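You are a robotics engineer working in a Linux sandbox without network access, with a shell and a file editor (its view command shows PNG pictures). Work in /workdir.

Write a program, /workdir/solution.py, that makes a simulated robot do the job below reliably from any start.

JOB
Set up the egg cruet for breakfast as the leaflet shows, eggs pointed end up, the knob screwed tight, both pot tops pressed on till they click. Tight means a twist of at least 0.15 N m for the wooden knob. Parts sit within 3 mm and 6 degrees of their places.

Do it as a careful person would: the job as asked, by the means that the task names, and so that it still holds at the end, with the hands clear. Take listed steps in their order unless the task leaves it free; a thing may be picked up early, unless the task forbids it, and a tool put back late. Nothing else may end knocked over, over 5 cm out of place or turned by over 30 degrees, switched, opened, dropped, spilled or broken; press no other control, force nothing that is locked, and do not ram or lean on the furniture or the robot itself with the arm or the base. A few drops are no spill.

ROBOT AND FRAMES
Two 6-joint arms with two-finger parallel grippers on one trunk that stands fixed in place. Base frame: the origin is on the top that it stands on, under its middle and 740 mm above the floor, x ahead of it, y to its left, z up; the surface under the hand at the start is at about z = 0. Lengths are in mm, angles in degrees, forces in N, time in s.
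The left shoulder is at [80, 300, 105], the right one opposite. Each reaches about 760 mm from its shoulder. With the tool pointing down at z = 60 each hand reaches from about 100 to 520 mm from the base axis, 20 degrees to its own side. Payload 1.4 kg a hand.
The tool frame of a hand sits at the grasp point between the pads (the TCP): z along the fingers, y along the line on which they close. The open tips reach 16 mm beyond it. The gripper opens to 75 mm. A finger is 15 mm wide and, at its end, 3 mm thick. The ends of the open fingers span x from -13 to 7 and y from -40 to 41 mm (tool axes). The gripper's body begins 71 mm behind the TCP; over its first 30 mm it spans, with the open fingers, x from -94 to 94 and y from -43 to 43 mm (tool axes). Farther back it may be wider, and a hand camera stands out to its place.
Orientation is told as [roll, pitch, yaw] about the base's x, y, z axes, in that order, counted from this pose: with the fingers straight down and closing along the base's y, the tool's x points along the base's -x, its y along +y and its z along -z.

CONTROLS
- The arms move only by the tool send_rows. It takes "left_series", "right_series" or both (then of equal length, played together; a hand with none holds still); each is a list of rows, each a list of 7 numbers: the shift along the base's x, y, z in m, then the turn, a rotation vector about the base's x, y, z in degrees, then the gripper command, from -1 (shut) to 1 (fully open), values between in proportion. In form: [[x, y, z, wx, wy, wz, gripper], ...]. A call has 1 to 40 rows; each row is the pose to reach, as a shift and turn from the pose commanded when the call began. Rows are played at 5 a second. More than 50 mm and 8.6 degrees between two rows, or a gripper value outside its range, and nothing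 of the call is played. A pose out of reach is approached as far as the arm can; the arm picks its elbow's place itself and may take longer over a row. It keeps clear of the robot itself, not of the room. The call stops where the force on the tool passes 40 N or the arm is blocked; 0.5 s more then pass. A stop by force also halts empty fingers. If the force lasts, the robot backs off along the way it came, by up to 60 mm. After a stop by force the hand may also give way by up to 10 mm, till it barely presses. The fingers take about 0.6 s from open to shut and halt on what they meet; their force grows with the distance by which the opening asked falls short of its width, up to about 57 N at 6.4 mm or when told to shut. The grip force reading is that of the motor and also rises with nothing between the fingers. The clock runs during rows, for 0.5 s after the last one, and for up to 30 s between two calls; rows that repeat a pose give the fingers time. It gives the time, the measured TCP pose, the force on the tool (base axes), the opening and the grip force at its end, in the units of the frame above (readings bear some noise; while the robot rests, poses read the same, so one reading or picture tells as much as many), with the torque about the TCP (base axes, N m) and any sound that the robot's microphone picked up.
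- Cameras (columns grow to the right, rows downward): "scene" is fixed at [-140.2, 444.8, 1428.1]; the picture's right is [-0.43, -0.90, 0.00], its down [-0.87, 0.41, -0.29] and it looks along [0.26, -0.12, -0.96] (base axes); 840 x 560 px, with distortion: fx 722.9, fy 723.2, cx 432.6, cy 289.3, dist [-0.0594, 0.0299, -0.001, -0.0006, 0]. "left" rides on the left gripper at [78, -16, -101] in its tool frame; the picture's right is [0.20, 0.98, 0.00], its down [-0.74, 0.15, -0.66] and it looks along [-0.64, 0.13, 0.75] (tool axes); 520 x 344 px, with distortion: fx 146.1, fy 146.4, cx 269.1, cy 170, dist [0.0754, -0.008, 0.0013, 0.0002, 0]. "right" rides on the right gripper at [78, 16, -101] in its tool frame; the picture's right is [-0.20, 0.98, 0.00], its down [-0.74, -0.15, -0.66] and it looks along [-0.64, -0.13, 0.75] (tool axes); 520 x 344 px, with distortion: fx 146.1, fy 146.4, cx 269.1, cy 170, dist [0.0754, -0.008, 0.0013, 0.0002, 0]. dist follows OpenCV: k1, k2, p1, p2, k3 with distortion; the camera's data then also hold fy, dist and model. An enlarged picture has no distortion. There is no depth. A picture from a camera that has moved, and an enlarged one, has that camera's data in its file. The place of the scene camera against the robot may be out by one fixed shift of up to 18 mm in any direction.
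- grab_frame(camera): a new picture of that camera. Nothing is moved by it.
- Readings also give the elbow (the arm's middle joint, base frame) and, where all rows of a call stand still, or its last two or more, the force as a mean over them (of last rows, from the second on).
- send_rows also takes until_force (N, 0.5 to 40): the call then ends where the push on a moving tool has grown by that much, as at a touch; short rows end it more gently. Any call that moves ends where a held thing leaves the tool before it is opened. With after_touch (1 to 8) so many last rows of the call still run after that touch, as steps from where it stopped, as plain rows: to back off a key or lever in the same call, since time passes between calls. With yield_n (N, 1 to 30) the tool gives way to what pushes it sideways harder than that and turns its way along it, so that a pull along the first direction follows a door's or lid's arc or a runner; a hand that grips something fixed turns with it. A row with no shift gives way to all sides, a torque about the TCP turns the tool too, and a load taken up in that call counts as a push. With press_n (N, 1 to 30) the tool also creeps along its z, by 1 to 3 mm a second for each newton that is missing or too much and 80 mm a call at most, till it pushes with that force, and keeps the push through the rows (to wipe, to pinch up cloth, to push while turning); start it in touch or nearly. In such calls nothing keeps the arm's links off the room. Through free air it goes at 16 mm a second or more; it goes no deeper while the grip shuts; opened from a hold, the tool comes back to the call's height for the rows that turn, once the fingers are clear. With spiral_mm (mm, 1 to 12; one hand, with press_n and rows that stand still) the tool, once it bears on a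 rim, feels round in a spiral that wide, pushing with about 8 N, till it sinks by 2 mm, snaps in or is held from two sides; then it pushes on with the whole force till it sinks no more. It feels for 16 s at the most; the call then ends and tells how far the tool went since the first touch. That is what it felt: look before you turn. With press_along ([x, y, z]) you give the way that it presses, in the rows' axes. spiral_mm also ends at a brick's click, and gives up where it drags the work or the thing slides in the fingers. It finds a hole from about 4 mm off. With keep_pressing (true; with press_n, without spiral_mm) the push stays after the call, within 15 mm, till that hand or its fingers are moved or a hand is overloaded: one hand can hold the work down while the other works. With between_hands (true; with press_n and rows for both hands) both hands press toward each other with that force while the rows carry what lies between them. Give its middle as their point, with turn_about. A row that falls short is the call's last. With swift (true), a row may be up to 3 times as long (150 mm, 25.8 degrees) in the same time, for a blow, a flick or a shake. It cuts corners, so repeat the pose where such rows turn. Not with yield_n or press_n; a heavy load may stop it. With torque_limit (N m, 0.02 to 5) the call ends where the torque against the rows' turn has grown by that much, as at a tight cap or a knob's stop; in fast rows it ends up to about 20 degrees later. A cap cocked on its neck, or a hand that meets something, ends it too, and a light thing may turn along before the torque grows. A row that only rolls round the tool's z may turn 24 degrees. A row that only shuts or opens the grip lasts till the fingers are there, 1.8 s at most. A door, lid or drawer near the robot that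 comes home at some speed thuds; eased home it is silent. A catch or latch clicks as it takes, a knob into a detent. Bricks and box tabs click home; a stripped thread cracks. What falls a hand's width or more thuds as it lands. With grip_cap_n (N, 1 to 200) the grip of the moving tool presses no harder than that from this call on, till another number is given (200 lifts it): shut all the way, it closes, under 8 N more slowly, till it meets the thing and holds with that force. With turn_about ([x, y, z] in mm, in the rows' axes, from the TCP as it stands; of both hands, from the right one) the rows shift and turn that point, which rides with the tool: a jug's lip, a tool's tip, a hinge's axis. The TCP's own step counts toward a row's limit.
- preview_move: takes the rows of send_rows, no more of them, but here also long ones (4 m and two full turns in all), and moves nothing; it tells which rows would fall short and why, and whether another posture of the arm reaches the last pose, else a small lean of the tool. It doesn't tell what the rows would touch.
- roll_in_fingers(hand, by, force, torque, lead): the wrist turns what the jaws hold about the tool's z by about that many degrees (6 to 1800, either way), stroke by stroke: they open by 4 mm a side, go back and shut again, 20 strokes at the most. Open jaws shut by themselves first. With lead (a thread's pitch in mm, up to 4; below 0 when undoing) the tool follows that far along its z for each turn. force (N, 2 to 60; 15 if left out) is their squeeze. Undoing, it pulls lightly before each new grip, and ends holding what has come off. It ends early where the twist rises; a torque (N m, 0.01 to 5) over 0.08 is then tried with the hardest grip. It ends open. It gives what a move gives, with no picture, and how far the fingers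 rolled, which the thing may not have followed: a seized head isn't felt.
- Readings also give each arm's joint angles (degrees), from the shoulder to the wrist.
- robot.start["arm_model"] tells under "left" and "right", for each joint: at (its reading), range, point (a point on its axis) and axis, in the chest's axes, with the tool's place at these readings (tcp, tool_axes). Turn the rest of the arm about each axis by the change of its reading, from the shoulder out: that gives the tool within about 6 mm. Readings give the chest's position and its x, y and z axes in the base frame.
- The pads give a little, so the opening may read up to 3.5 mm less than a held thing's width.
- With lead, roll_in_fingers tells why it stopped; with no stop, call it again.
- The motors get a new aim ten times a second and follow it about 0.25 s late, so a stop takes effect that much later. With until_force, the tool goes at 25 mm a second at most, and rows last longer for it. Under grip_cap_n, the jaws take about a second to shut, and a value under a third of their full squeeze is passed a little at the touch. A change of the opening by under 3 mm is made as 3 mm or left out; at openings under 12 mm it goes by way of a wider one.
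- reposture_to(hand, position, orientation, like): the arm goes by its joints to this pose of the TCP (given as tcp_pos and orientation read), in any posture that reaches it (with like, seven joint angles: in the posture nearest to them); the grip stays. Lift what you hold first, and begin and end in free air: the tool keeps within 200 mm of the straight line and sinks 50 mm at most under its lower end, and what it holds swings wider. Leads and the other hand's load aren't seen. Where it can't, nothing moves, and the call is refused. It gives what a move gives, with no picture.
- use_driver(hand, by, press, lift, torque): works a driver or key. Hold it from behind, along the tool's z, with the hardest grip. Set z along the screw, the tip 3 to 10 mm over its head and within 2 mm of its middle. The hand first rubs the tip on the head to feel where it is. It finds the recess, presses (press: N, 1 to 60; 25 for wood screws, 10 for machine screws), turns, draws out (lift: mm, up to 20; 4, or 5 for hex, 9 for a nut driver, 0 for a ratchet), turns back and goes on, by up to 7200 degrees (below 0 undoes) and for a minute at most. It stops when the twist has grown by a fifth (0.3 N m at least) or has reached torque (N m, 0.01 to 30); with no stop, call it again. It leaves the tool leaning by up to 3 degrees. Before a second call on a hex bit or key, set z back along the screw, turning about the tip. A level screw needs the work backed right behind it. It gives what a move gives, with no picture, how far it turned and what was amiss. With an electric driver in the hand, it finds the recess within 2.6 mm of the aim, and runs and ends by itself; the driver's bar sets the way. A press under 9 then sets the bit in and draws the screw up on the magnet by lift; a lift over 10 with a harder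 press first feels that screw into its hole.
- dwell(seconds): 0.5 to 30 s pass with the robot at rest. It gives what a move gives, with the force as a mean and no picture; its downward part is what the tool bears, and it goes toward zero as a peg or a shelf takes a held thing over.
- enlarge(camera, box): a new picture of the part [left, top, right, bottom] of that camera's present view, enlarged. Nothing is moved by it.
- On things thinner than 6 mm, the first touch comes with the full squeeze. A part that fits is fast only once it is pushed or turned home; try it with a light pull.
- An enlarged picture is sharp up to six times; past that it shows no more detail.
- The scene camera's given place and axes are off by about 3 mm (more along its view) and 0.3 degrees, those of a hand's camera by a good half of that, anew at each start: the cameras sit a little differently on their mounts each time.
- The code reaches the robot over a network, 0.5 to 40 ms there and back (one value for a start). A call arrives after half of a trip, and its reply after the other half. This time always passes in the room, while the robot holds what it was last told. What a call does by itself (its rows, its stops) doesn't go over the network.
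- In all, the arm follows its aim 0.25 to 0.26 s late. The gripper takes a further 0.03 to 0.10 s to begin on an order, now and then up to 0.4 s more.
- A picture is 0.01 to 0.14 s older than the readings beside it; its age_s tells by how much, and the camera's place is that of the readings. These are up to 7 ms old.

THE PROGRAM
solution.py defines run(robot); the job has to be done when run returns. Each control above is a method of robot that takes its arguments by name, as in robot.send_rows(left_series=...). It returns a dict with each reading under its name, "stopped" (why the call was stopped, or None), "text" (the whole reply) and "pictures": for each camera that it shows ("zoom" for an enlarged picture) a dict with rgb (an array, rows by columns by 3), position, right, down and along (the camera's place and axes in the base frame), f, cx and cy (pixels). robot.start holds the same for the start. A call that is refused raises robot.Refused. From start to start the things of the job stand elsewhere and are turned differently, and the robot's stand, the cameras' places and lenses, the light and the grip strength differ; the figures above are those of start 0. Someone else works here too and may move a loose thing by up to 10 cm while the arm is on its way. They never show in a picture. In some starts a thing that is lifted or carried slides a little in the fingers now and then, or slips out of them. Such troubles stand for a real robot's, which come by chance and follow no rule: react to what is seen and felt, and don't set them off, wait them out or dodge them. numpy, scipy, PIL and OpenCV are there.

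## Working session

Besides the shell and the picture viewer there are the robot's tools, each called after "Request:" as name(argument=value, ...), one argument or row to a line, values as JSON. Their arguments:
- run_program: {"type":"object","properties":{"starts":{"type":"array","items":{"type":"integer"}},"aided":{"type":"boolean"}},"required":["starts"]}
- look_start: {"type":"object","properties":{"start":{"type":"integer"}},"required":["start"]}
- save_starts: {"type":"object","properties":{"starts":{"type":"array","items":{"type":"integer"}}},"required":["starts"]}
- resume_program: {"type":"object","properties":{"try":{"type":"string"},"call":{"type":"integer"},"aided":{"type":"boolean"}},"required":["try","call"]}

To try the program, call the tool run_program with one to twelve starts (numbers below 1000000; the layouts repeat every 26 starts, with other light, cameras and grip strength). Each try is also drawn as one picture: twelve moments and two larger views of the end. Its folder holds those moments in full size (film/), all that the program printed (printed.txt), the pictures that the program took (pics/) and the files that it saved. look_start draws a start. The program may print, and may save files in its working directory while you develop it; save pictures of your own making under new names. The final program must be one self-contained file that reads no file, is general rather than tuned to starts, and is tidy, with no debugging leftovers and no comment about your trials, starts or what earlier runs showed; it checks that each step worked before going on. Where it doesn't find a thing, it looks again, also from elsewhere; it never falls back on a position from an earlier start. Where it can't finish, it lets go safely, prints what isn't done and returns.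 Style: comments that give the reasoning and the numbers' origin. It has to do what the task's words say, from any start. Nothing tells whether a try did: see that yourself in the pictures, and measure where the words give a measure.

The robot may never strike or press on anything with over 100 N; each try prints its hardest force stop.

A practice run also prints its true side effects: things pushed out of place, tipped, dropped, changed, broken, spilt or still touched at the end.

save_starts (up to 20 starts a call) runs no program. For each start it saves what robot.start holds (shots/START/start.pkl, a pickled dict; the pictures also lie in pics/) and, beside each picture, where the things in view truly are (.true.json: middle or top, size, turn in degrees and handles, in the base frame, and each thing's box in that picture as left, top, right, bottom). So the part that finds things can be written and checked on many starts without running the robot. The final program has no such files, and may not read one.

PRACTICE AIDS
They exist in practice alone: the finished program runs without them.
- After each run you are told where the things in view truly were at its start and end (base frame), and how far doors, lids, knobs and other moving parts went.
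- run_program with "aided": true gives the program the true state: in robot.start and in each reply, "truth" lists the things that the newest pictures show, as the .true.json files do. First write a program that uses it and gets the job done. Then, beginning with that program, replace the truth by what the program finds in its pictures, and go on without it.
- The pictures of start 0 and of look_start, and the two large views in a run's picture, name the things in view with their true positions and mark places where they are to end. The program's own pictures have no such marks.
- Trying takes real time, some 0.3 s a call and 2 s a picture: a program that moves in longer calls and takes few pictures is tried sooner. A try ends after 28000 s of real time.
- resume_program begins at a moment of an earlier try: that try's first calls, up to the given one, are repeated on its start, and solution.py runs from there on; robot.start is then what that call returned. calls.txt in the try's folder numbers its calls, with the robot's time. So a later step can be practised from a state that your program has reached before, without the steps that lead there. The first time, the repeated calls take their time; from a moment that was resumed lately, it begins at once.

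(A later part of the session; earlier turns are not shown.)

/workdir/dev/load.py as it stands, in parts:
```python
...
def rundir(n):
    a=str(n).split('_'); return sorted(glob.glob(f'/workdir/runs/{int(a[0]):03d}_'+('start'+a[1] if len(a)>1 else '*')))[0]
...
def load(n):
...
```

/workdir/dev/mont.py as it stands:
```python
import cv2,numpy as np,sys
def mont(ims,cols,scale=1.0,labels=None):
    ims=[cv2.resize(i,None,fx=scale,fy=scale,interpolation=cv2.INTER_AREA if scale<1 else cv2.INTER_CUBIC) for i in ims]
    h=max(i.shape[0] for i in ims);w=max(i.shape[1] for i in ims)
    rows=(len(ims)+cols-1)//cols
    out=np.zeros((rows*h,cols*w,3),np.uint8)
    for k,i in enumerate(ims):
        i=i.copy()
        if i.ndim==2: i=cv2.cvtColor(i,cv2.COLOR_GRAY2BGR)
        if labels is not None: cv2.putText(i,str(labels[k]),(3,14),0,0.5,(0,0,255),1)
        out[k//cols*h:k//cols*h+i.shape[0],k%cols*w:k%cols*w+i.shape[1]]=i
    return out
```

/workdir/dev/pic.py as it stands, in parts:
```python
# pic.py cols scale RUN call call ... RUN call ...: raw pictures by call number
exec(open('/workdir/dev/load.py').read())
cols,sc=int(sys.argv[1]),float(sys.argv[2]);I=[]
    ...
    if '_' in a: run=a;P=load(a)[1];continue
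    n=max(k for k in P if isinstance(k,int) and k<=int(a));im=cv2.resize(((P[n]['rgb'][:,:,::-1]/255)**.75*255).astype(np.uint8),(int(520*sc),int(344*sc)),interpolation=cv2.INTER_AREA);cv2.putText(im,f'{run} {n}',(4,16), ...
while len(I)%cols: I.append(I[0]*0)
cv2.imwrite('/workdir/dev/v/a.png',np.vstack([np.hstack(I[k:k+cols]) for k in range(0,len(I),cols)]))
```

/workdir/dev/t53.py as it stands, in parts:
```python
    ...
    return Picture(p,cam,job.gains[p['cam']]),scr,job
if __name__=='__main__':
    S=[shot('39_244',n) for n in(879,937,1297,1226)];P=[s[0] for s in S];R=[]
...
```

View /workdir/runs/040_start250/film.png

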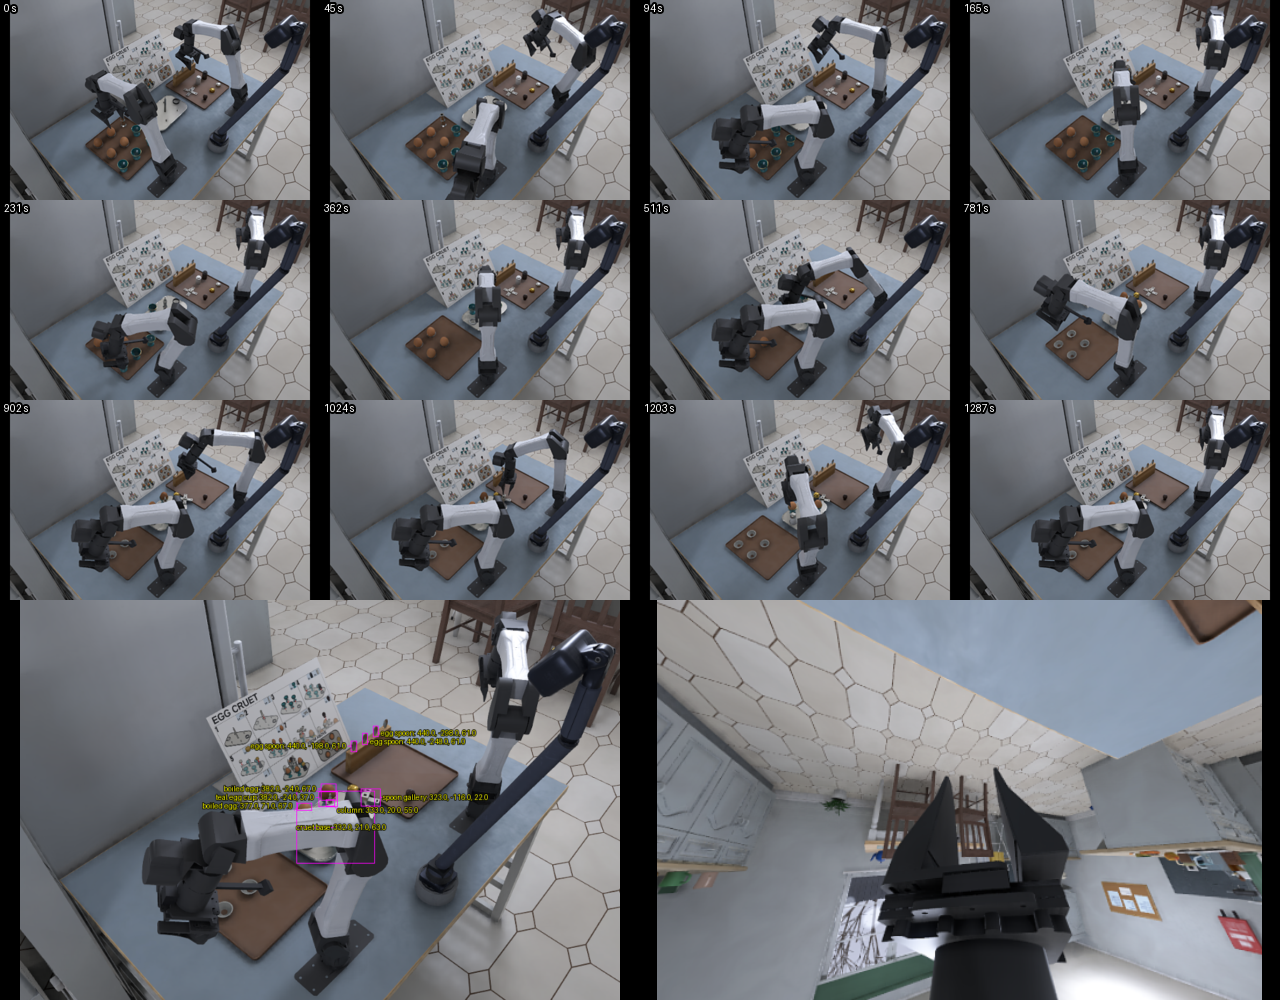

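```bash
cd /workdir; ls runs/040_start250/pics | wc -l; ls runs/040_start250/pics | tail -20; head -5 runs/040_start250/calls.txt; sed -n '570,700p' runs/040_start250/calls.txt | cut -c1-100 | awk '{printf "%s | ", $0} END {print ""}' | cut -c1-5000; cat dev/load.py; cat dev/rec.py; cat dev/m_full.py
```

```text
928
874_right.json
874_right.png
875_zoom.json
875_zoom.png
876_zoom.json
876_zoom.png
877_zoom.json
877_zoom.png
878_zoom.json
878_zoom.png
879_zoom.json
879_zoom.png
880_zoom.json
880_zoom.png
881_zoom.json
881_zoom.png
882_zoom.json
882_zoom.png
883_zoom.json
883_zoom.png
1 2.0 s send_rows
2 3.9 s send_rows
3 9.4 s send_rows
4 10.5 s send_rows
5 13.7 s send_rows
570 766.7 s send_rows | 571 766.7 s grab_frame | 572 766.9 s enlarge | 573 769.0 s send_rows | 574 770.3 s send_rows | 575 771.6 s send_rows | 576 772.8 s send_rows | 577 774.9 s send_rows | 578 774.9 s grab_frame | 579 775.1 s enlarge | 580 781.4 s send_rows | 581 783.4 s send_rows | 582 783.4 s preview_move | 583 783.4 s preview_move | 584 788.9 s send_rows | 585 788.9 s grab_frame | 586 789.1 s enlarge | 587 792.1 s send_rows | 588 792.1 s grab_frame | 589 792.3 s enlarge | 590 795.1 s send_rows | 591 795.1 s grab_frame | 592 795.3 s enlarge | 593 798.1 s send_rows | 594 798.1 s grab_frame | 595 798.3 s enlarge | 596 800.5 s send_rows | 597 801.6 s send_rows | 598 801.6 s grab_frame | 599 801.8 s enlarge | 600 807.7 s send_rows | 601 808.8 s send_rows | 602 808.9 s grab_frame | 603 809.3 s enlarge | 604 809.3 s enlarge | 605 817.8 s enlarge | 606 818.0 s enlarge | 607 819.2 s preview_move | 608 819.2 s preview_move | 609 824.5 s send_rows | 610 824.5 s grab_frame | 611 824.7 s enlarge | 612 825.1 s enlarge | 613 828.5 s send_rows | 614 828.6 s grab_frame | 615 828.9 s enlarge | 616 829.0 s enlarge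 | 617 842.2 s enlarge | 618 845.8 s send_rows | 619 850.5 s send_rows | 620 853.0 s send_rows | 621 853.0 s grab_frame | 622 853.1 s enlarge | 623 853.1 s enlarge | 624 853.1 s enlarge | 625 853.2 s enlarge | 626 853.2 s enlarge | 627 853.3 s enlarge | 628 853.4 s enlarge | 629 877.9 s enlarge | 630 881.4 s send_rows | 631 881.4 s preview_move | 632 881.5 s preview_move | 633 887.2 s send_rows | 634 887.9 s send_rows | 635 887.9 s grab_frame | 636 888.2 s enlarge | 637 888.7 s enlarge | 638 893.5 s send_rows | 639 893.5 s grab_frame | 640 894.0 s enlarge | 641 894.0 s enlarge | 642 902.3 s enlarge | 643 904.5 s preview_move | 644 904.5 s preview_move | 645 910.0 s send_rows | 646 910.8 s send_rows | 647 910.8 s grab_frame | 648 911.0 s enlarge | 649 911.5 s enlarge | 650 915.7 s send_rows | 651 915.7 s grab_frame | 652 916.0 s enlarge | 653 916.1 s enlarge | 654 916.1 s enlarge | 655 916.1 s enlarge | 656 929.6 s enlarge | 657 931.9 s preview_move | 658 931.9 s preview_move | 659 937.9 s send_rows | 660 941.0 s send_rows | 661 941.0 s grab_frame | 662 941.2 s enlarge | 663 941.7 s enlarge | 664 945.3 s send_rows | 665 945.3 s grab_frame | 666 945.6 s enlarge | 667 945.7 s enlarge | 668 957.4 s enlarge | 669 962.5 s send_rows | 670 964.4 s send_rows | 671 968.5 s send_rows | 672 968.5 s grab_frame | 673 968.6 s enlarge | 674 968.6 s enlarge | 675 968.6 s enlarge | 676 968.7 s enlarge | 677 968.8 s enlarge | 678 992.2 s enlarge | 679 997.4 s send_rows | 680 997.4 s preview_move | 681 997.4 s preview_move | 682 1002.2 s send_rows | 683 1002.3 s grab_frame | 684 1002.5 s enlarge | 685 1003.1 s enlarge | 686 1007.9 s send_rows | 687 1007.9 s grab_frame | 688 1008.4 s enlarge | 689 1008.4 s enlarge | 690 1016.4 s enlarge | 691 1016.6 s enlarge | 692 1018.8 s preview_move | 693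 1018.8 s preview_move | 694 1024.4 s send_rows | 695 1025.3 s send_rows | 696 1025.3 s grab_frame | 697 1025.6 s enlarge | 698 1026.1 s enlarge | 699 1029.4 s send_rows | 700 1029.4 s grab_frame | 
import pickle,glob,cv2,numpy as np,sys,re,os
sys.path.insert(0,'/workdir/dev')
from mont import mont
np.set_printoptions(precision=2,suppress=True,linewidth=200)
def rundir(n):
    a=str(n).split('_'); return sorted(glob.glob(f'/workdir/runs/{int(a[0]):03d}_'+('start'+a[1] if len(a)>1 else '*')))[0]
class LP(dict):
    def __missing__(s,k):
        if k=='rgb': return cv2.imread(s['file'])[:,:,::-1].copy()
        raise KeyError(k)
def load(n):
    d=rundir(n);f=open(d+'/log.pkl','rb');L=[]
    while True:
        try: L.append(pickle.load(f))
        except Exception: break
    off=0 if os.path.exists(d+'/pics/000_scene.png') else min(n for n in range(1,9000) if os.path.exists(f'{d}/pics/{n+1:03d}_scene.png') and os.path.exists(f'{d}/pics/{n+2:03d}_left.png'))
    num=lambda x:int(os.path.basename(x).split('_')[0])
    fs=iter(sorted([x for x in glob.glob(d+'/pics/*.png') if num(x)>off],key=num))
    pics={};last=L[0][3]
    for n_,name,kw,r,tag in L:
        if 'left_tcp_pos' in r: last=r
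        for c,p in list(r['pictures'].items()):
            p=LP(p);r['pictures'][c]=p;p['file']=f'{d}/pics/{off:03d}_{c}.png' if name=='start' else next(fs,'')
            p['cam']=kw.get('camera',c);p['read']=last;p['tag']=tag;p['call']=n_;p['reply']=r;pics[c if name=='start' else n_]=p
    return L,pics

import pickle as _pk, time as _time, base64 as _b64, zlib as _zl
np.set_printoptions(precision=2,suppress=True,linewidth=250)
_say=open('say.txt','w');_REC=[]
def say(*a):
    print(_REC[0]._n-1 if _REC else 0,*[round(float(x),2) if isinstance(x,(float,np.floating)) else x for x in a],file=_say,flush=True)
def _thing(t,T):
    s=t.seat
    return dict(kind=t.kind,name=t.name,pose=t.pose,doubt=t.doubt,extra={k:v for k,v in vars(t).items() if k not in('kind','name','pose','doubt','solids','parent','seat')},
                seat=s and (T.index(s.host) if s.host in T else -1,s.local,s.depth))
def dump_state(b):
    T=b.parts
    return dict(things=[_thing(t,T) for t in T],arms=[dict({k:v for k,v in vars(a).items() if k not in('robot','reply','held','album')},held=T.index(a.held) if a.held else None) for a in b.arms],
                more={k:(('T',v.pose,v.doubt) if isinstance(v,Thing) else v) for k,v in vars(b).items() if k in KEEP})
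KEEP=('eye','stand','vacated','shunned','ring_shades','tight')
def load_state(b,S,pose=False):
    b.parts=[Thing(d['kind'],d['pose'],d['doubt'],name=d['name']) for d in S['things']]
    for t,d in zip(b.parts,S['things']):
        vars(t).update(d['extra'])
        if d['seat']: t.seat=Seat(b.parts[d['seat'][0]] if d['seat'][0]>=0 else b.stand,*d['seat'][1:])
    for a,d in zip(b.arms,S['arms']):
        vars(a).update({k:v for k,v in d.items() if pose or k not in('q','width','force','torque')});a.held=None if d['held'] is None else b.parts[d['held']]
    for k,v in S['more'].items():
        if isinstance(v,tuple) and v[0]=='T': getattr(b,k).pose,getattr(b,k).doubt=v[1:]
        else: setattr(b,k,v)
class Rec:
    """development only: records calls and replies"""
    def __init__(self, robot):
        self._r=robot; self.start=robot.start; self.Refused=robot.Refused; self._f=open('log.pkl','wb'); self._s=open('states.pkl','wb'); self._n=0; self.tag=''
        self._put('start',{},robot.start);_REC.append(self)
        if STATE:
            P={c:self.grab_frame(camera=c) for c in('scene','left','right')};self.start=dict(self.dwell(seconds=.5),pictures={c:r['pictures'][c] for c,r in P.items()})
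    def _put(self,name,kw,r):
        d={k:v for k,v in r.items() if k!='pictures'}
        d['pictures']={c:{k:v for k,v in p.items() if k!='rgb'} for c,p in (r.get('pictures') or {}).items()}
        _pk.dump((self._n,name,kw,d,self.tag),self._f); self._f.flush(); self._n+=1
    def state(self,b,what,*args):
        _pk.dump((self._n-1,what,args,dump_state(b)),self._s);self._s.flush()
    def cands(self,kind,found,n):
        _pk.dump((self._n-1,'cands',(kind,n),[(t.score,t.colour,t.pose.copy()) for t in found]),self._s)
    def fitted(self,pictures,things,screens):
        _pk.dump((self._n-1,'fitted',(len(pictures),pictures[0].camera.pose,screens[0].pose),[(t.kind,t.pose,t.name,t.score,t.count) for t in things]),self._s);self._s.flush()
    def __getattr__(self,name):
        def call(**kw):
            assert self._n<2600,'too long'
            r=getattr(self._r,name)(**kw); self._put(name,kw,r); return r
        return call
def run(robot):
    import traceback,resource
    robot=Rec(robot);job=Job(robot)
    try:
        if STATE: load_state(job,STATE);job.work(Lost() if job.missing else None)
        else: job.assemble()
        job.finish()
    except Exception: say(traceback.format_exc());print('CRASH')
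    robot.state(job,'bring','end');say("cpu",_time.process_time(),resource.getrusage(0).ru_maxrss//1024,"MB")
```

```bash
cd /workdir; cat > dev/fpic.py <<'E'
# fpic.py cols scale RUN call call ...: raw pictures of a final-build run by call number
exec(open('/workdir/dev/load.py').read())
def fpics(run):
    d=rundir(run);calls=[int(l.split()[0]) for l in open(d+'/calls.txt') if l.split()[-1] in('grab_frame','enlarge')]
    fs=sorted([x for x in glob.glob(d+'/pics/*.png') if not os.path.basename(x).startswith('000')],key=lambda x:int(os.path.basename(x).split('_')[0]))
    assert len(fs)==len(calls),(len(fs),len(calls))
    return dict(zip(calls,fs))
if __name__=='__main__':
    cols,sc=int(sys.argv[1]),float(sys.argv[2]);I=[]
    for a in sys.argv[3:]:
        if '_' in a: run=a;P=fpics(a);continue
        n=max(k for k in P if k<=int(a));im=cv2.resize(((cv2.imread(P[n])/255)**.75*255).astype(np.uint8),(int(520*sc),int(344*sc)),interpolation=cv2.INTER_AREA);cv2.putText(im,f'{run} {n}',(4,16),0,.5,(0,255,255));I.append(im)
    while len(I)%cols: I.append(I[0]*0)
    cv2.imwrite('/workdir/dev/v/a.png',np.vstack([np.hstack(I[k:k+cols]) for k in range(0,len(I),cols)]))
E
rm -f dev/v/a.png; python dev/fpic.py 3 1 40_250 598 599 602 605 611 629 636 648 662 684 697 720
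```

```text
(no output)
```

View /workdir/dev/v/a.png

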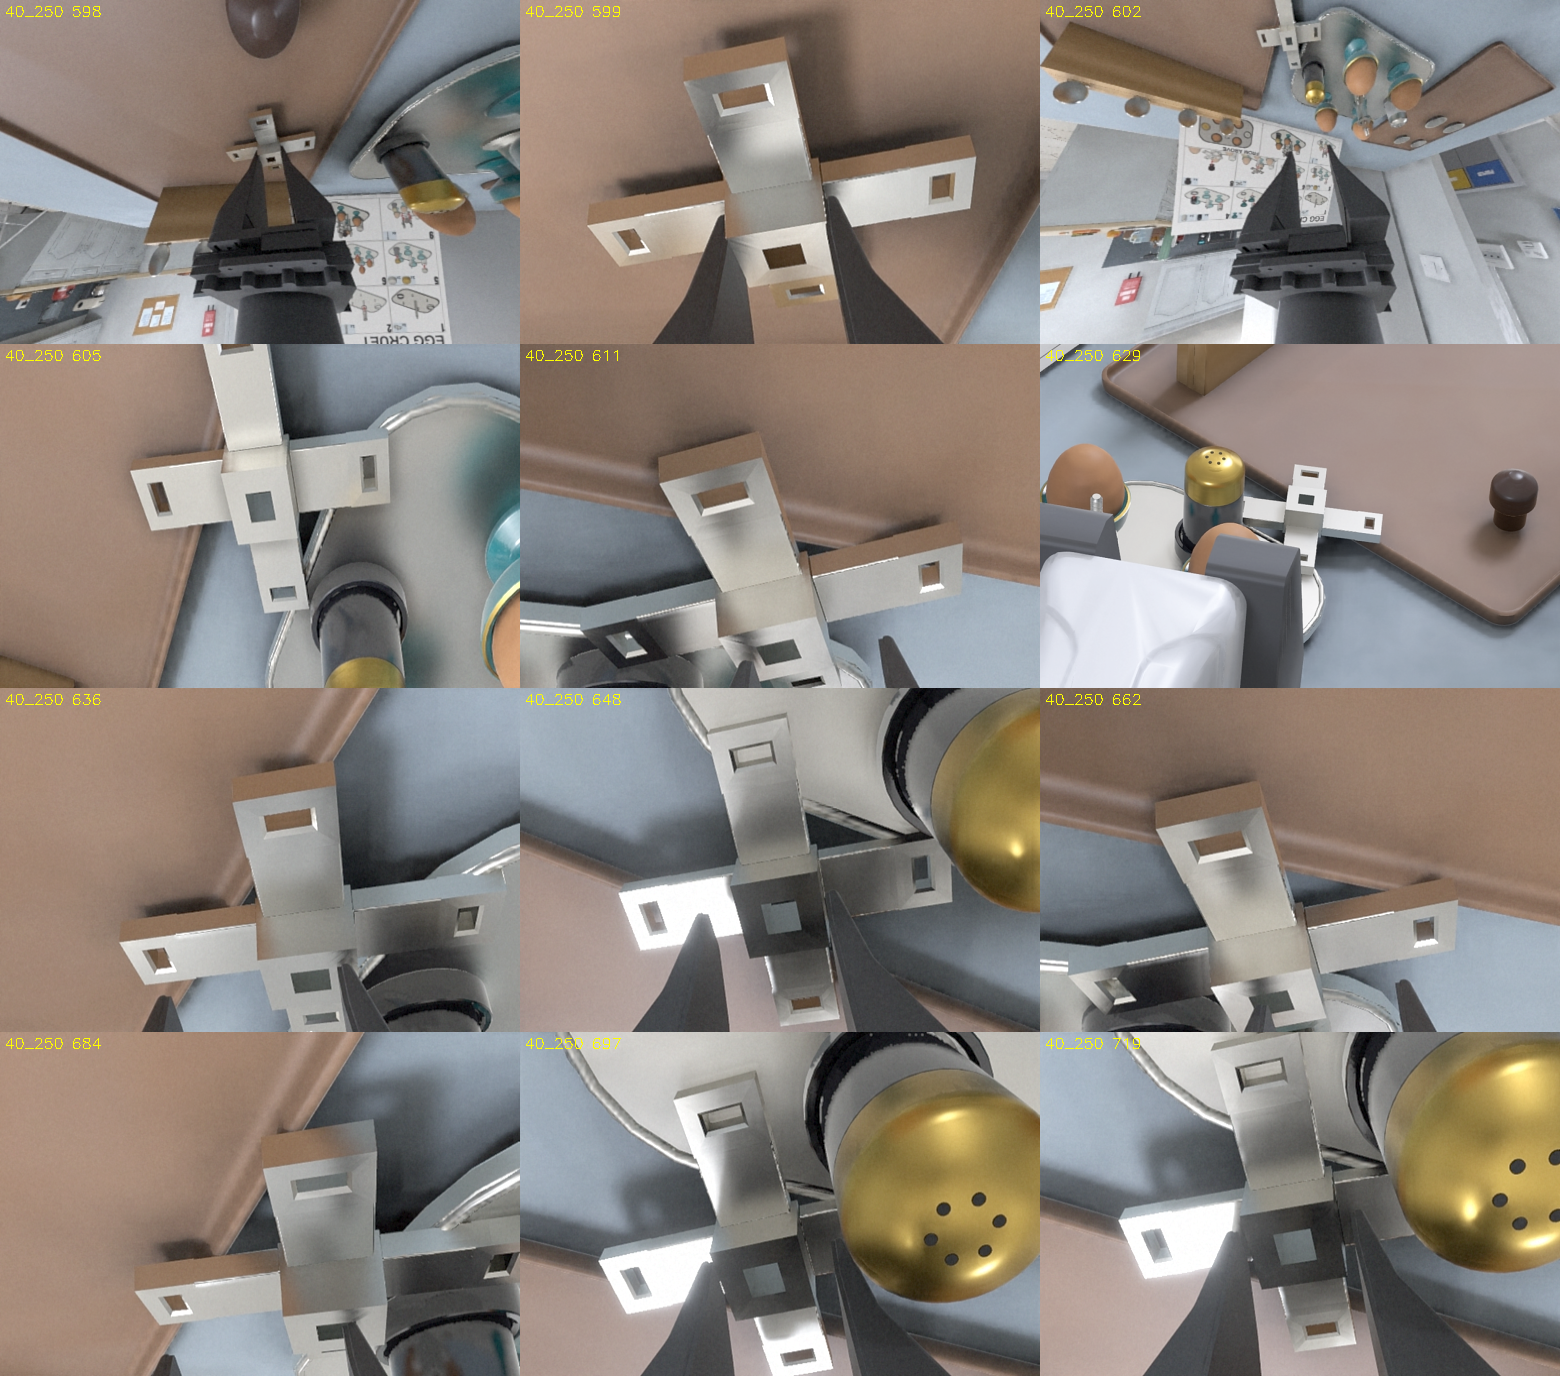

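```bash
cd /workdir; sed -n '195,291p' runs/040_start254/calls.txt | awk '{printf "%s %s %s| ", $1,$2,substr($4,1,4)} END {print ""}'; cat src/a_kin.py src/d_arm.py
```

```text
195 305.7 enla| 196 309.2 send| 197 309.3 grab| 198 309.6 enla| 199 313.2 send| 200 313.2 grab| 201 313.5 enla| 202 316.9 send| 203 316.9 grab| 204 317.2 enla| 205 319.4 send| 206 320.7 send| 207 322.1 send| 208 323.2 send| 209 324.8 send| 210 324.9 grab| 211 325.1 enla| 212 326.0 prev| 213 326.1 prev| 214 331.6 send| 215 331.6 grab| 216 331.8 enla| 217 334.5 send| 218 334.5 grab| 219 334.7 enla| 220 337.6 send| 221 337.6 grab| 222 337.8 enla| 223 340.1 send| 224 341.2 send| 225 341.3 grab| 226 341.4 enla| 227 345.4 send| 228 346.6 send| 229 348.3 send| 230 348.4 grab| 231 348.6 enla| 232 348.7 enla| 233 348.7 enla| 234 348.8 enla| 235 349.9 enla| 236 353.4 prev| 237 353.5 prev| 238 357.4 send| 239 357.4 grab| 240 357.6 enla| 241 360.6 send| 242 360.6 grab| 243 360.8 enla| 244 363.3 send| 245 363.4 grab| 246 363.5 enla| 247 366.6 send| 248 366.6 grab| 249 366.8 enla| 250 369.3 send| 251 369.4 grab| 252 369.5 enla| 253 372.1 send| 254 372.1 grab| 255 372.3 enla| 256 375.3 send| 257 375.4 grab| 258 375.5 enla| 259 378.1 send| 260 378.2 grab| 261 378.3 enla| 262 380.9 send| 263 380.9 grab| 264 381.1 enla| 265 384.1 send| 266 385.9 send| 267 396.5 send| 268 401.2 send| 269 402.1 send| 270 402.2 grab| 271 402.3 enla| 272 402.4 enla| 273 402.4 enla| 274 402.5 enla| 275 402.6 enla| 276 402.7 enla| 277 402.8 enla| 278 406.5 enla| 279 414.8 send| 280 416.3 send| 281 416.3 grab| 282 416.4 enla| 283 416.5 enla| 284 416.6 enla| 285 416.7 enla| 286 416.8 enla| 287 416.9 enla| 288 416.9 enla| 289 420.7 enla| 290 431.8 send| 291 433.6 send| 
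"""Sets up the egg cruet in the leaflet's order: column, cups, pots, pot tops, eggs, gallery, knob, spoons.

Every part has a model, whose edges are searched for in the pictures and then fitted to them. The arms' readings are
off by more than the parts' play, so each picture of a hand's camera also tells where that hand truly is. A hand is
steered by eye onto each part, and with the part over its seat; each step is checked by the jaws' opening, by how far
the part went down, by sound, and by a last picture. What slips or is moved is searched for and taken up again.

Lengths are in mm, angles in degrees, forces in N.
"""

import collections
import copy
import functools
import itertools

import cv2
import numpy as np
from numpy.linalg import inv, norm
from scipy import linalg, ndimage
from scipy.sparse.csgraph import dijkstra
from scipy.spatial import ConvexHull, cKDTree
from scipy.spatial.transform import Rotation

# ---------------------------------------------------------------- poses and kinematics

X, Y, Z = np.eye(3)
SIDE = {"left": 1.0, "right": -1.0}


class Trouble(Exception):
    """A step did not go as planned."""


class Lost(Trouble):
    """The pictures do not show what was expected."""


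class Slipped(Trouble):
    """A part is no longer in the fingers."""


class Hopeless(Lost):
    """Even a full search found no part, or no way to take it."""


def rot(vector):
    """Rotation matrices of rotation vectors in degrees."""
    vector = np.radians(np.asarray(vector, float))
    return Rotation.from_rotvec(vector.reshape(-1, 3)).as_matrix().reshape(vector.shape + (3,))


def rotvec(matrix):
    vector = Rotation.from_matrix(matrix[..., :3, :3].reshape(-1, 3, 3)).as_rotvec()
    return np.degrees(vector).reshape(matrix.shape[:-2] + (3,))


def unit(v):
    v = np.asarray(v, float)
    return v / np.maximum(norm(v, axis=-1, keepdims=True), 1e-12)


def wrap(angle, period=360.0):
    return (angle + period / 2) % period - period / 2


def grid(*axes):
    return np.stack(np.meshgrid(*axes, indexing="ij"), -1).reshape(-1, len(axes)).astype(float)


def frame(p=(0, 0, 0), R=np.eye(3)):
    """4 x 4 poses; like most helpers here it takes one or a whole stack."""
    p = np.asarray(p, float)
    pose = np.zeros(np.broadcast_shapes(p.shape[:-1], R.shape[:-2]) + (4, 4))
    pose[..., :3, :3], pose[..., :3, 3], pose[..., 3, 3] = R, p, 1.0
    return pose


def turn(axis, angle):
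    return frame(R=rot(np.multiply.outer(angle, axis)))


def shift(axis, length):
    return frame(np.multiply.outer(length, axis))


def carry(pose, points):
    return np.asarray(points, float) @ pose[..., :3, :3].swapaxes(-1, -2) + pose[..., None, :3, 3]


def change(start, end):
    """Shift and rotation vector from one pose to another, in base axes."""
    return np.concatenate([end[..., :3, 3] - start[..., :3, 3], rotvec(end @ inv(start))], -1)


def moved(pose, by):
    return frame(pose[..., :3, 3] + by[..., :3], rot(by[..., 3:]) @ pose[..., :3, :3])


def yaw_of(pose):
    return np.degrees(np.arctan2(-pose[..., 0, 1], pose[..., 1, 1]))


def tilt_of(pose):
    return np.degrees(np.arccos(np.clip(pose[..., 2, 2], -1, 1)))


FINGERS_DOWN = turn(Y, 180.0)


def aim(heading, lean):
    """Jaws closing level; the fingers point down and by `lean` toward the heading."""
    return turn(Z, heading) @ turn(Y, -np.asarray(lean)) @ FINGERS_DOWN


# From robot.start["arm_model"]: the way from joint to joint with upper arm upright, forearm level and
# fingers down; each joint's axis, its angle in that posture, and its range.
LINKS = np.array([(0, 0, 105), (20, 0, 0), (0, 0, 264), (245, 0, 60), (0, 0, -74), (0, 0, 0), (-44, 0, -166.25)])
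AXES = np.array([Z, Y, Y, Y, X, Z])
SQUARE = np.array([0, 0, 90, 90, 0, 0])
LOW, HIGH = np.array([-148, -88, 2, -88, -88, -118]), np.array([148, 118, 175, 88, 88, 118])
UPPER, FORE, DROP = norm(LINKS[2:5], axis=1)
FORE_BEND = np.degrees(np.arctan2(LINKS[3, 2], LINKS[3, 0]))


def chain(q):
    """Poses of the six joints and then of the tool, from the arm's foot."""
    poses = [np.eye(4)]
    for k in range(6):
        poses.append(poses[-1] @ frame(LINKS[k]) @ turn(AXES[k], q[..., k] - SQUARE[k]))
    return poses[1:] + [poses[-1] @ frame(LINKS[6]) @ FINGERS_DOWN]


def joints_for(tool):
    """The inverse of `chain`, elbow up; a pose out of reach gives a stretched elbow."""
    wrist = tool @ inv(frame(LINKS[6]) @ FINGERS_DOWN)
    x, y, z = np.moveaxis(wrist[..., :3, 3] - LINKS[0], -1, 0)
    swing = np.arctan2(y, x)
    M = turn(Z, -np.degrees(swing)) @ wrist
    pitch, roll = np.arctan2(M[..., 0, 2], M[..., 2, 2]), np.arctan2(M[..., 1, 0], M[..., 1, 1])
    tilt = np.arcsin(np.clip(-M[..., 1, 2], -1, 1))
    r, z = np.hypot(x, y) - LINKS[1, 0] + DROP * np.sin(pitch), z + DROP * np.cos(pitch)
    bend = np.arccos(np.clip((r * r + z * z - UPPER ** 2 - FORE ** 2) / (2 * UPPER * FORE), -1, 1))
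    shoulder = np.arctan2(r, z) - np.arctan2(FORE * np.sin(bend), UPPER + FORE * np.cos(bend))
    elbow = bend + np.radians(FORE_BEND)
    return np.degrees(np.stack([swing, shoulder, elbow, np.pi + pitch - shoulder - elbow, tilt, roll], -1))


def slack(q):
    """Degrees left to the nearest joint stop, or to the stretched elbow, near which the arm no longer follows its rows.

    The command lies a centimetre over the sagging arm, so it is the more stretched the steeper the arm points upward.
    """
    bend = q[..., 2] - FORE_BEND
    steepness = np.maximum(90 - q[..., 1] - bend / 2, 10)
    return np.minimum(np.minimum(q - LOW, HIGH - q).min(-1), (bend - 6 - 0.4 * steepness) / 3)


# ---------------------------------------------------------------- the arms

def own_room(q):
    """How far the hand is from where the robot refuses to bring it nearer its own shoulder (fitted to preview_move)."""
    poses = chain(q)
    shoulder, elbow = poses[1][..., :3, 3], poses[2][..., :3, 3]
    lens, tips, palm = np.moveaxis(carry(poses[-1], [(78, 0, -101), (-30, 0, 19), (-34, 0, -57)]), -2, 0)
    along = np.clip(((lens - shoulder) * (elbow - shoulder)).sum(-1, keepdims=True) / UPPER ** 2, 0, 1)
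    gaps = (lens - shoulder - along * (elbow - shoulder), lens - shoulder, tips - shoulder, palm - 87 * Z)
    return np.min([norm(gap, axis=-1) - least for gap, least in zip(gaps, (62, 72, 95, 131))], axis=0)


def rows_along(corners, speed=1.0):
    """Joint angles row by row along straight legs; `speed` 1 is 30 mm or 6.5 degrees a row, eased at both ends."""
    fine = np.concatenate([np.linspace(a, b, 12) for a, b in zip(corners, corners[1:])])
    tools = chain(fine)[-1]
    steps = change(tools[:-1], tools[1:])
    way = np.r_[0, np.cumsum(np.max([norm(steps[:, :3], axis=1) / 30, norm(steps[:, 3:], axis=1) / 6.5,
                                     np.abs(np.diff(fine, axis=0)).max(1) / 9], axis=0) + 1e-9)] / speed
    strides = np.r_[0.3, 0.65, np.ones(max(int(way[-1] - 0.8), 0)), 0.6, 0.25]
    marks = np.cumsum(strides) / strides.sum() * way[-1]
    return np.stack([np.interp(marks, way, angles) for angles in fine.T], 1)


class Arm:
    """One arm, and how its true pose differs from its readings, as learnt from what its camera sees."""

    # How far off these may be at first: the foot's place and turn, the six joint zeros, the hand on the wrist.
    DOUBT = np.array([12, 12, 8, 0.6, 0.6, 0.6, 1.2, 1.2, 1.5, 2.5, 2.5, 3.0, 0.8, 0.8, 0.8, 0.2, 0.2, 0.2])
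    # What no model foretells (degrees a joint): play in the gears, most in the first, and give under load.
    PLAY = np.array([0.2, 0.12, 0.15, 0.2, 0.2, 0.2])
    # Stiffness of the joints in N mm a degree, from how far they yielded while pressing.
    SPRINGS = np.array([1400, 1400, 1400, 350, 350, 350])

    def __init__(self, robot, hand):
        self.robot, self.hand = robot, hand
        self.foot, self.heard = frame((60.0, 300.0 * SIDE[hand], 0.0)), ""
        self.note(robot.start)
        self.mount = inv(self.foot @ chain(self.q)[-1]) @ camera_pose(robot.start["pictures"][hand])
        self.errors, self.covariance, self.sightings = np.zeros(18), np.diag(self.DOUBT ** 2), []
        self.rest = np.eye(4)
        self.jaws, self.held, self.in_hand, self.album = 75.0, None, None, []

    def note(self, reply):
        def value(name):
            return np.array(reply[f"{self.hand}_{name}"], float)

        read = frame(value("tcp_pos"), Rotation.from_euler("xyz", value("orientation"), degrees=True).as_matrix())
        self.q = joints_for(inv(self.foot) @ read @ FINGERS_DOWN)
        self.width, self.force, self.torque = float(value("width")), value("force"), value("wrist_torque")
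        self.reply = reply
        self.heard += str(reply.get("heard") or "")
        if reply.get("stopped") or reply.get("heard"):  #DEV
            say("  !!", self.hand, reply.get("stopped"), reply.get("heard"), self.width, self.force)  #DEV

    @property
    def clicked(self):
        return "snap" in self.heard or "click" in self.heard

    def model(self, q, errors):
        return moved(self.foot, errors[..., :6]) @ chain(q + errors[..., 6:12])[-1] @ moved(np.eye(4), errors[..., 12:])

    def tool_at(self, q):
        return self.rest @ self.model(q, self.errors)

    @property
    def tool(self):
        return self.tool_at(self.q)

    def joints(self, tool):
        """The readings at which the tool is truly at this pose."""
        foot, wrist = self.rest @ moved(self.foot, self.errors[:6]), moved(np.eye(4), self.errors[12:])
        return joints_for(inv(foot) @ tool @ inv(wrist)) - self.errors[6:12]

    def slack(self, q):
        return np.minimum(slack(q), slack(q + self.errors[6:12]))

    def slopes(self, q):
        """The camera's poses at these readings, and how each of the errors moves them."""
        errors = self.errors + np.r_[np.zeros((1, 18)), 0.01 * np.eye(18)]
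        cameras = self.model(q[:, None], errors) @ self.mount
        return cameras[:, 0], 100 * change(cameras[:, :1], cameras[:, 1:]).swapaxes(1, 2)

    def noise(self, slopes):
        play = slopes[..., 6:12] * self.PLAY
        return play @ play.swapaxes(-1, -2) + np.diag([0.4] * 3 + [0.08] * 3) ** 2

    def camera(self):
        slopes = self.slopes(self.q[None])[1][0]
        return Thing("camera", self.tool @ self.mount, np.linalg.cholesky(slopes @ self.covariance @ slopes.T + self.noise(slopes)))

    def learn(self, camera):
        """Fits the errors to all sightings, one for each posture; what is left of the newest holds till the arm travels on."""
        self.sightings = [s for s in self.sightings if np.abs(s[0] - self.q).max() > 8] + [(self.q, camera.pose, camera.covariance)]
        q, seen, covariance = (np.array(column) for column in zip(*self.sightings))
        for step in range(4):
            cameras, slopes = self.slopes(q)
            whiten = inv(np.linalg.cholesky(4 * covariance + self.noise(slopes)))
            J, miss = whiten @ slopes, whiten @ change(cameras, seen)[..., None]
            trust = 1 / np.sqrt(1 + (step > 1) * (miss ** 2).sum(1, keepdims=True) / 15)
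            J, miss = (J * trust).reshape(-1, 18), (miss * trust).ravel()
            self.covariance = inv(J.T @ J + np.diag(self.DOUBT ** -2.0))
            self.errors = self.errors + self.covariance @ (J.T @ miss - self.errors / self.DOUBT ** 2)
        self.rest = camera.pose @ inv(self.model(self.q, self.errors) @ self.mount)

    def body(self, q):
        """Rough hulls of upper arm, forearm and hand at these readings."""
        poses = [self.foot @ pose for pose in chain(q)]
        ball = 52 * unit(grid(*[(-1, 0, 1)] * 3))
        limbs = [Hull(np.r_[ball + a[:3, 3], ball + b[:3, 3]]) for a, b in zip(poses[1:4], poses[2:5])]
        return Thing("arm", solids=limbs + [Hull(carry(poses[-1], hand_points(75)))], margin=10.0)

    def series(self, tools, jaws):
        """The rows that lead from the first of these poses through the others."""
        steps = change(tools[0], tools[1:])
        rows = np.c_[steps[:, :3] / 1000, steps[:, 3:], np.full(len(steps), jaws / 37.5 - 1)]
        return {f"{self.hand}_series": rows.round(6).tolist()}

    def barred(self, tool, jaws):
        """Asks the robot whether its body or other arm would keep the hand from this pose.

        It doesn't tell of less than 4 mm, so it is asked about a hand that is that much lower and wider.
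        """
        above, there = self.joints(shift(Z, (40.0, -5.0)) @ tool)
        tools = chain(np.vstack([np.linspace(self.q, above, 6), there]))[-1]
        return "no clear posture" in self.robot.preview_move(**self.series(tools, min(jaws + 10, 75)))["text"]

    def play(self, path, **options):
        """Sends joint angles as rows, counted from the readings, so that the sag under the command is kept.

        Returns False if the call was stopped. 20 rows a call stay under half a turn, as a rotation vector must.
        """
        tools = chain(np.vstack([self.q, path]))[-1]
        for k in range(0, len(tools) - 1, 20):
            self.note(self.robot.send_rows(**self.series(tools[k:k + 21], self.jaws), **options))
            if self.held and "left the tool" in str(self.reply["stopped"]):
                raise Slipped(f"the {self.held.name} has slipped out")
            if self.reply["stopped"]:
                return False
        return True

    def set_jaws(self, opening, **options):
        self.jaws = float(np.clip(opening, 0, 75))
        self.play([self.q] * 2, **options)

    def line(self, target, stride=10.0, **options):
        """A straight move, `stride` mm a row, slowing at its end. A small correction lands best as one row."""
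        start = self.tool
        way = change(start, target)
        rows = max(norm(way[:3]) / stride, norm(way[3:]) / 5)
        strides = np.r_[np.ones(int(rows) + 1), [0.5, 0.25] * int(norm(way[:3]) > 4)]
        return self.play(self.joints(moved(start, np.outer(np.cumsum(strides) / strides.sum(), way))), **options)

    def settle(self, target):
        """Comes down on a nearby pose from 6 mm above it, the first joint always from the same side.

        The joints stick and the gears have play; arriving alike each time, they also err alike.
        """
        start = self.tool
        way = change(start, shift(Z, 6.0) @ target)
        rows = int(max(norm(way[:3]) / 10, norm(way[3:]) / 5)) + 2
        lead = moved(start, np.outer(np.arange(1, rows + 1) / rows, way))
        path = self.joints(np.r_[lead, shift(Z, (6, 5, 3.7, 2.5, 1.3, 0.4, 0)) @ target])
        path[rows - 1:rows + 2, 0] += (0.7, 0.35, 0.1)
        return self.play(path)

    def rise(self, by, stride=10.0, **options):
        return self.line(shift(Z, by) @ self.tool, stride, **options)

    def levers(self):
        """How many mm the tool rises for a radian of each joint."""
        return (chain(self.q + np.degrees(1e-3) * np.eye(6))[-1][:, 2, 3] - chain(self.q)[-1][2, 3]) * 1e3

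    def give(self):
        """How many mm the tool yields to a newton from below."""
        return np.radians(self.levers() ** 2 / self.SPRINGS).sum()

    def pressing(self, newtons):
        """The change of the joints' aims that presses straight down. Merely aiming lower would also push the soft arm's hand outward."""
        return -newtons * self.levers() / self.SPRINGS

    def nudge(self, by, rows):
        return self.play(self.q + np.outer(np.sin(np.pi / 2 * np.arange(1, rows + 1) / rows), by))

    def bear(self, newtons):
        return self.nudge(self.pressing(newtons), int(abs(newtons) / 2.5) + 1)
```

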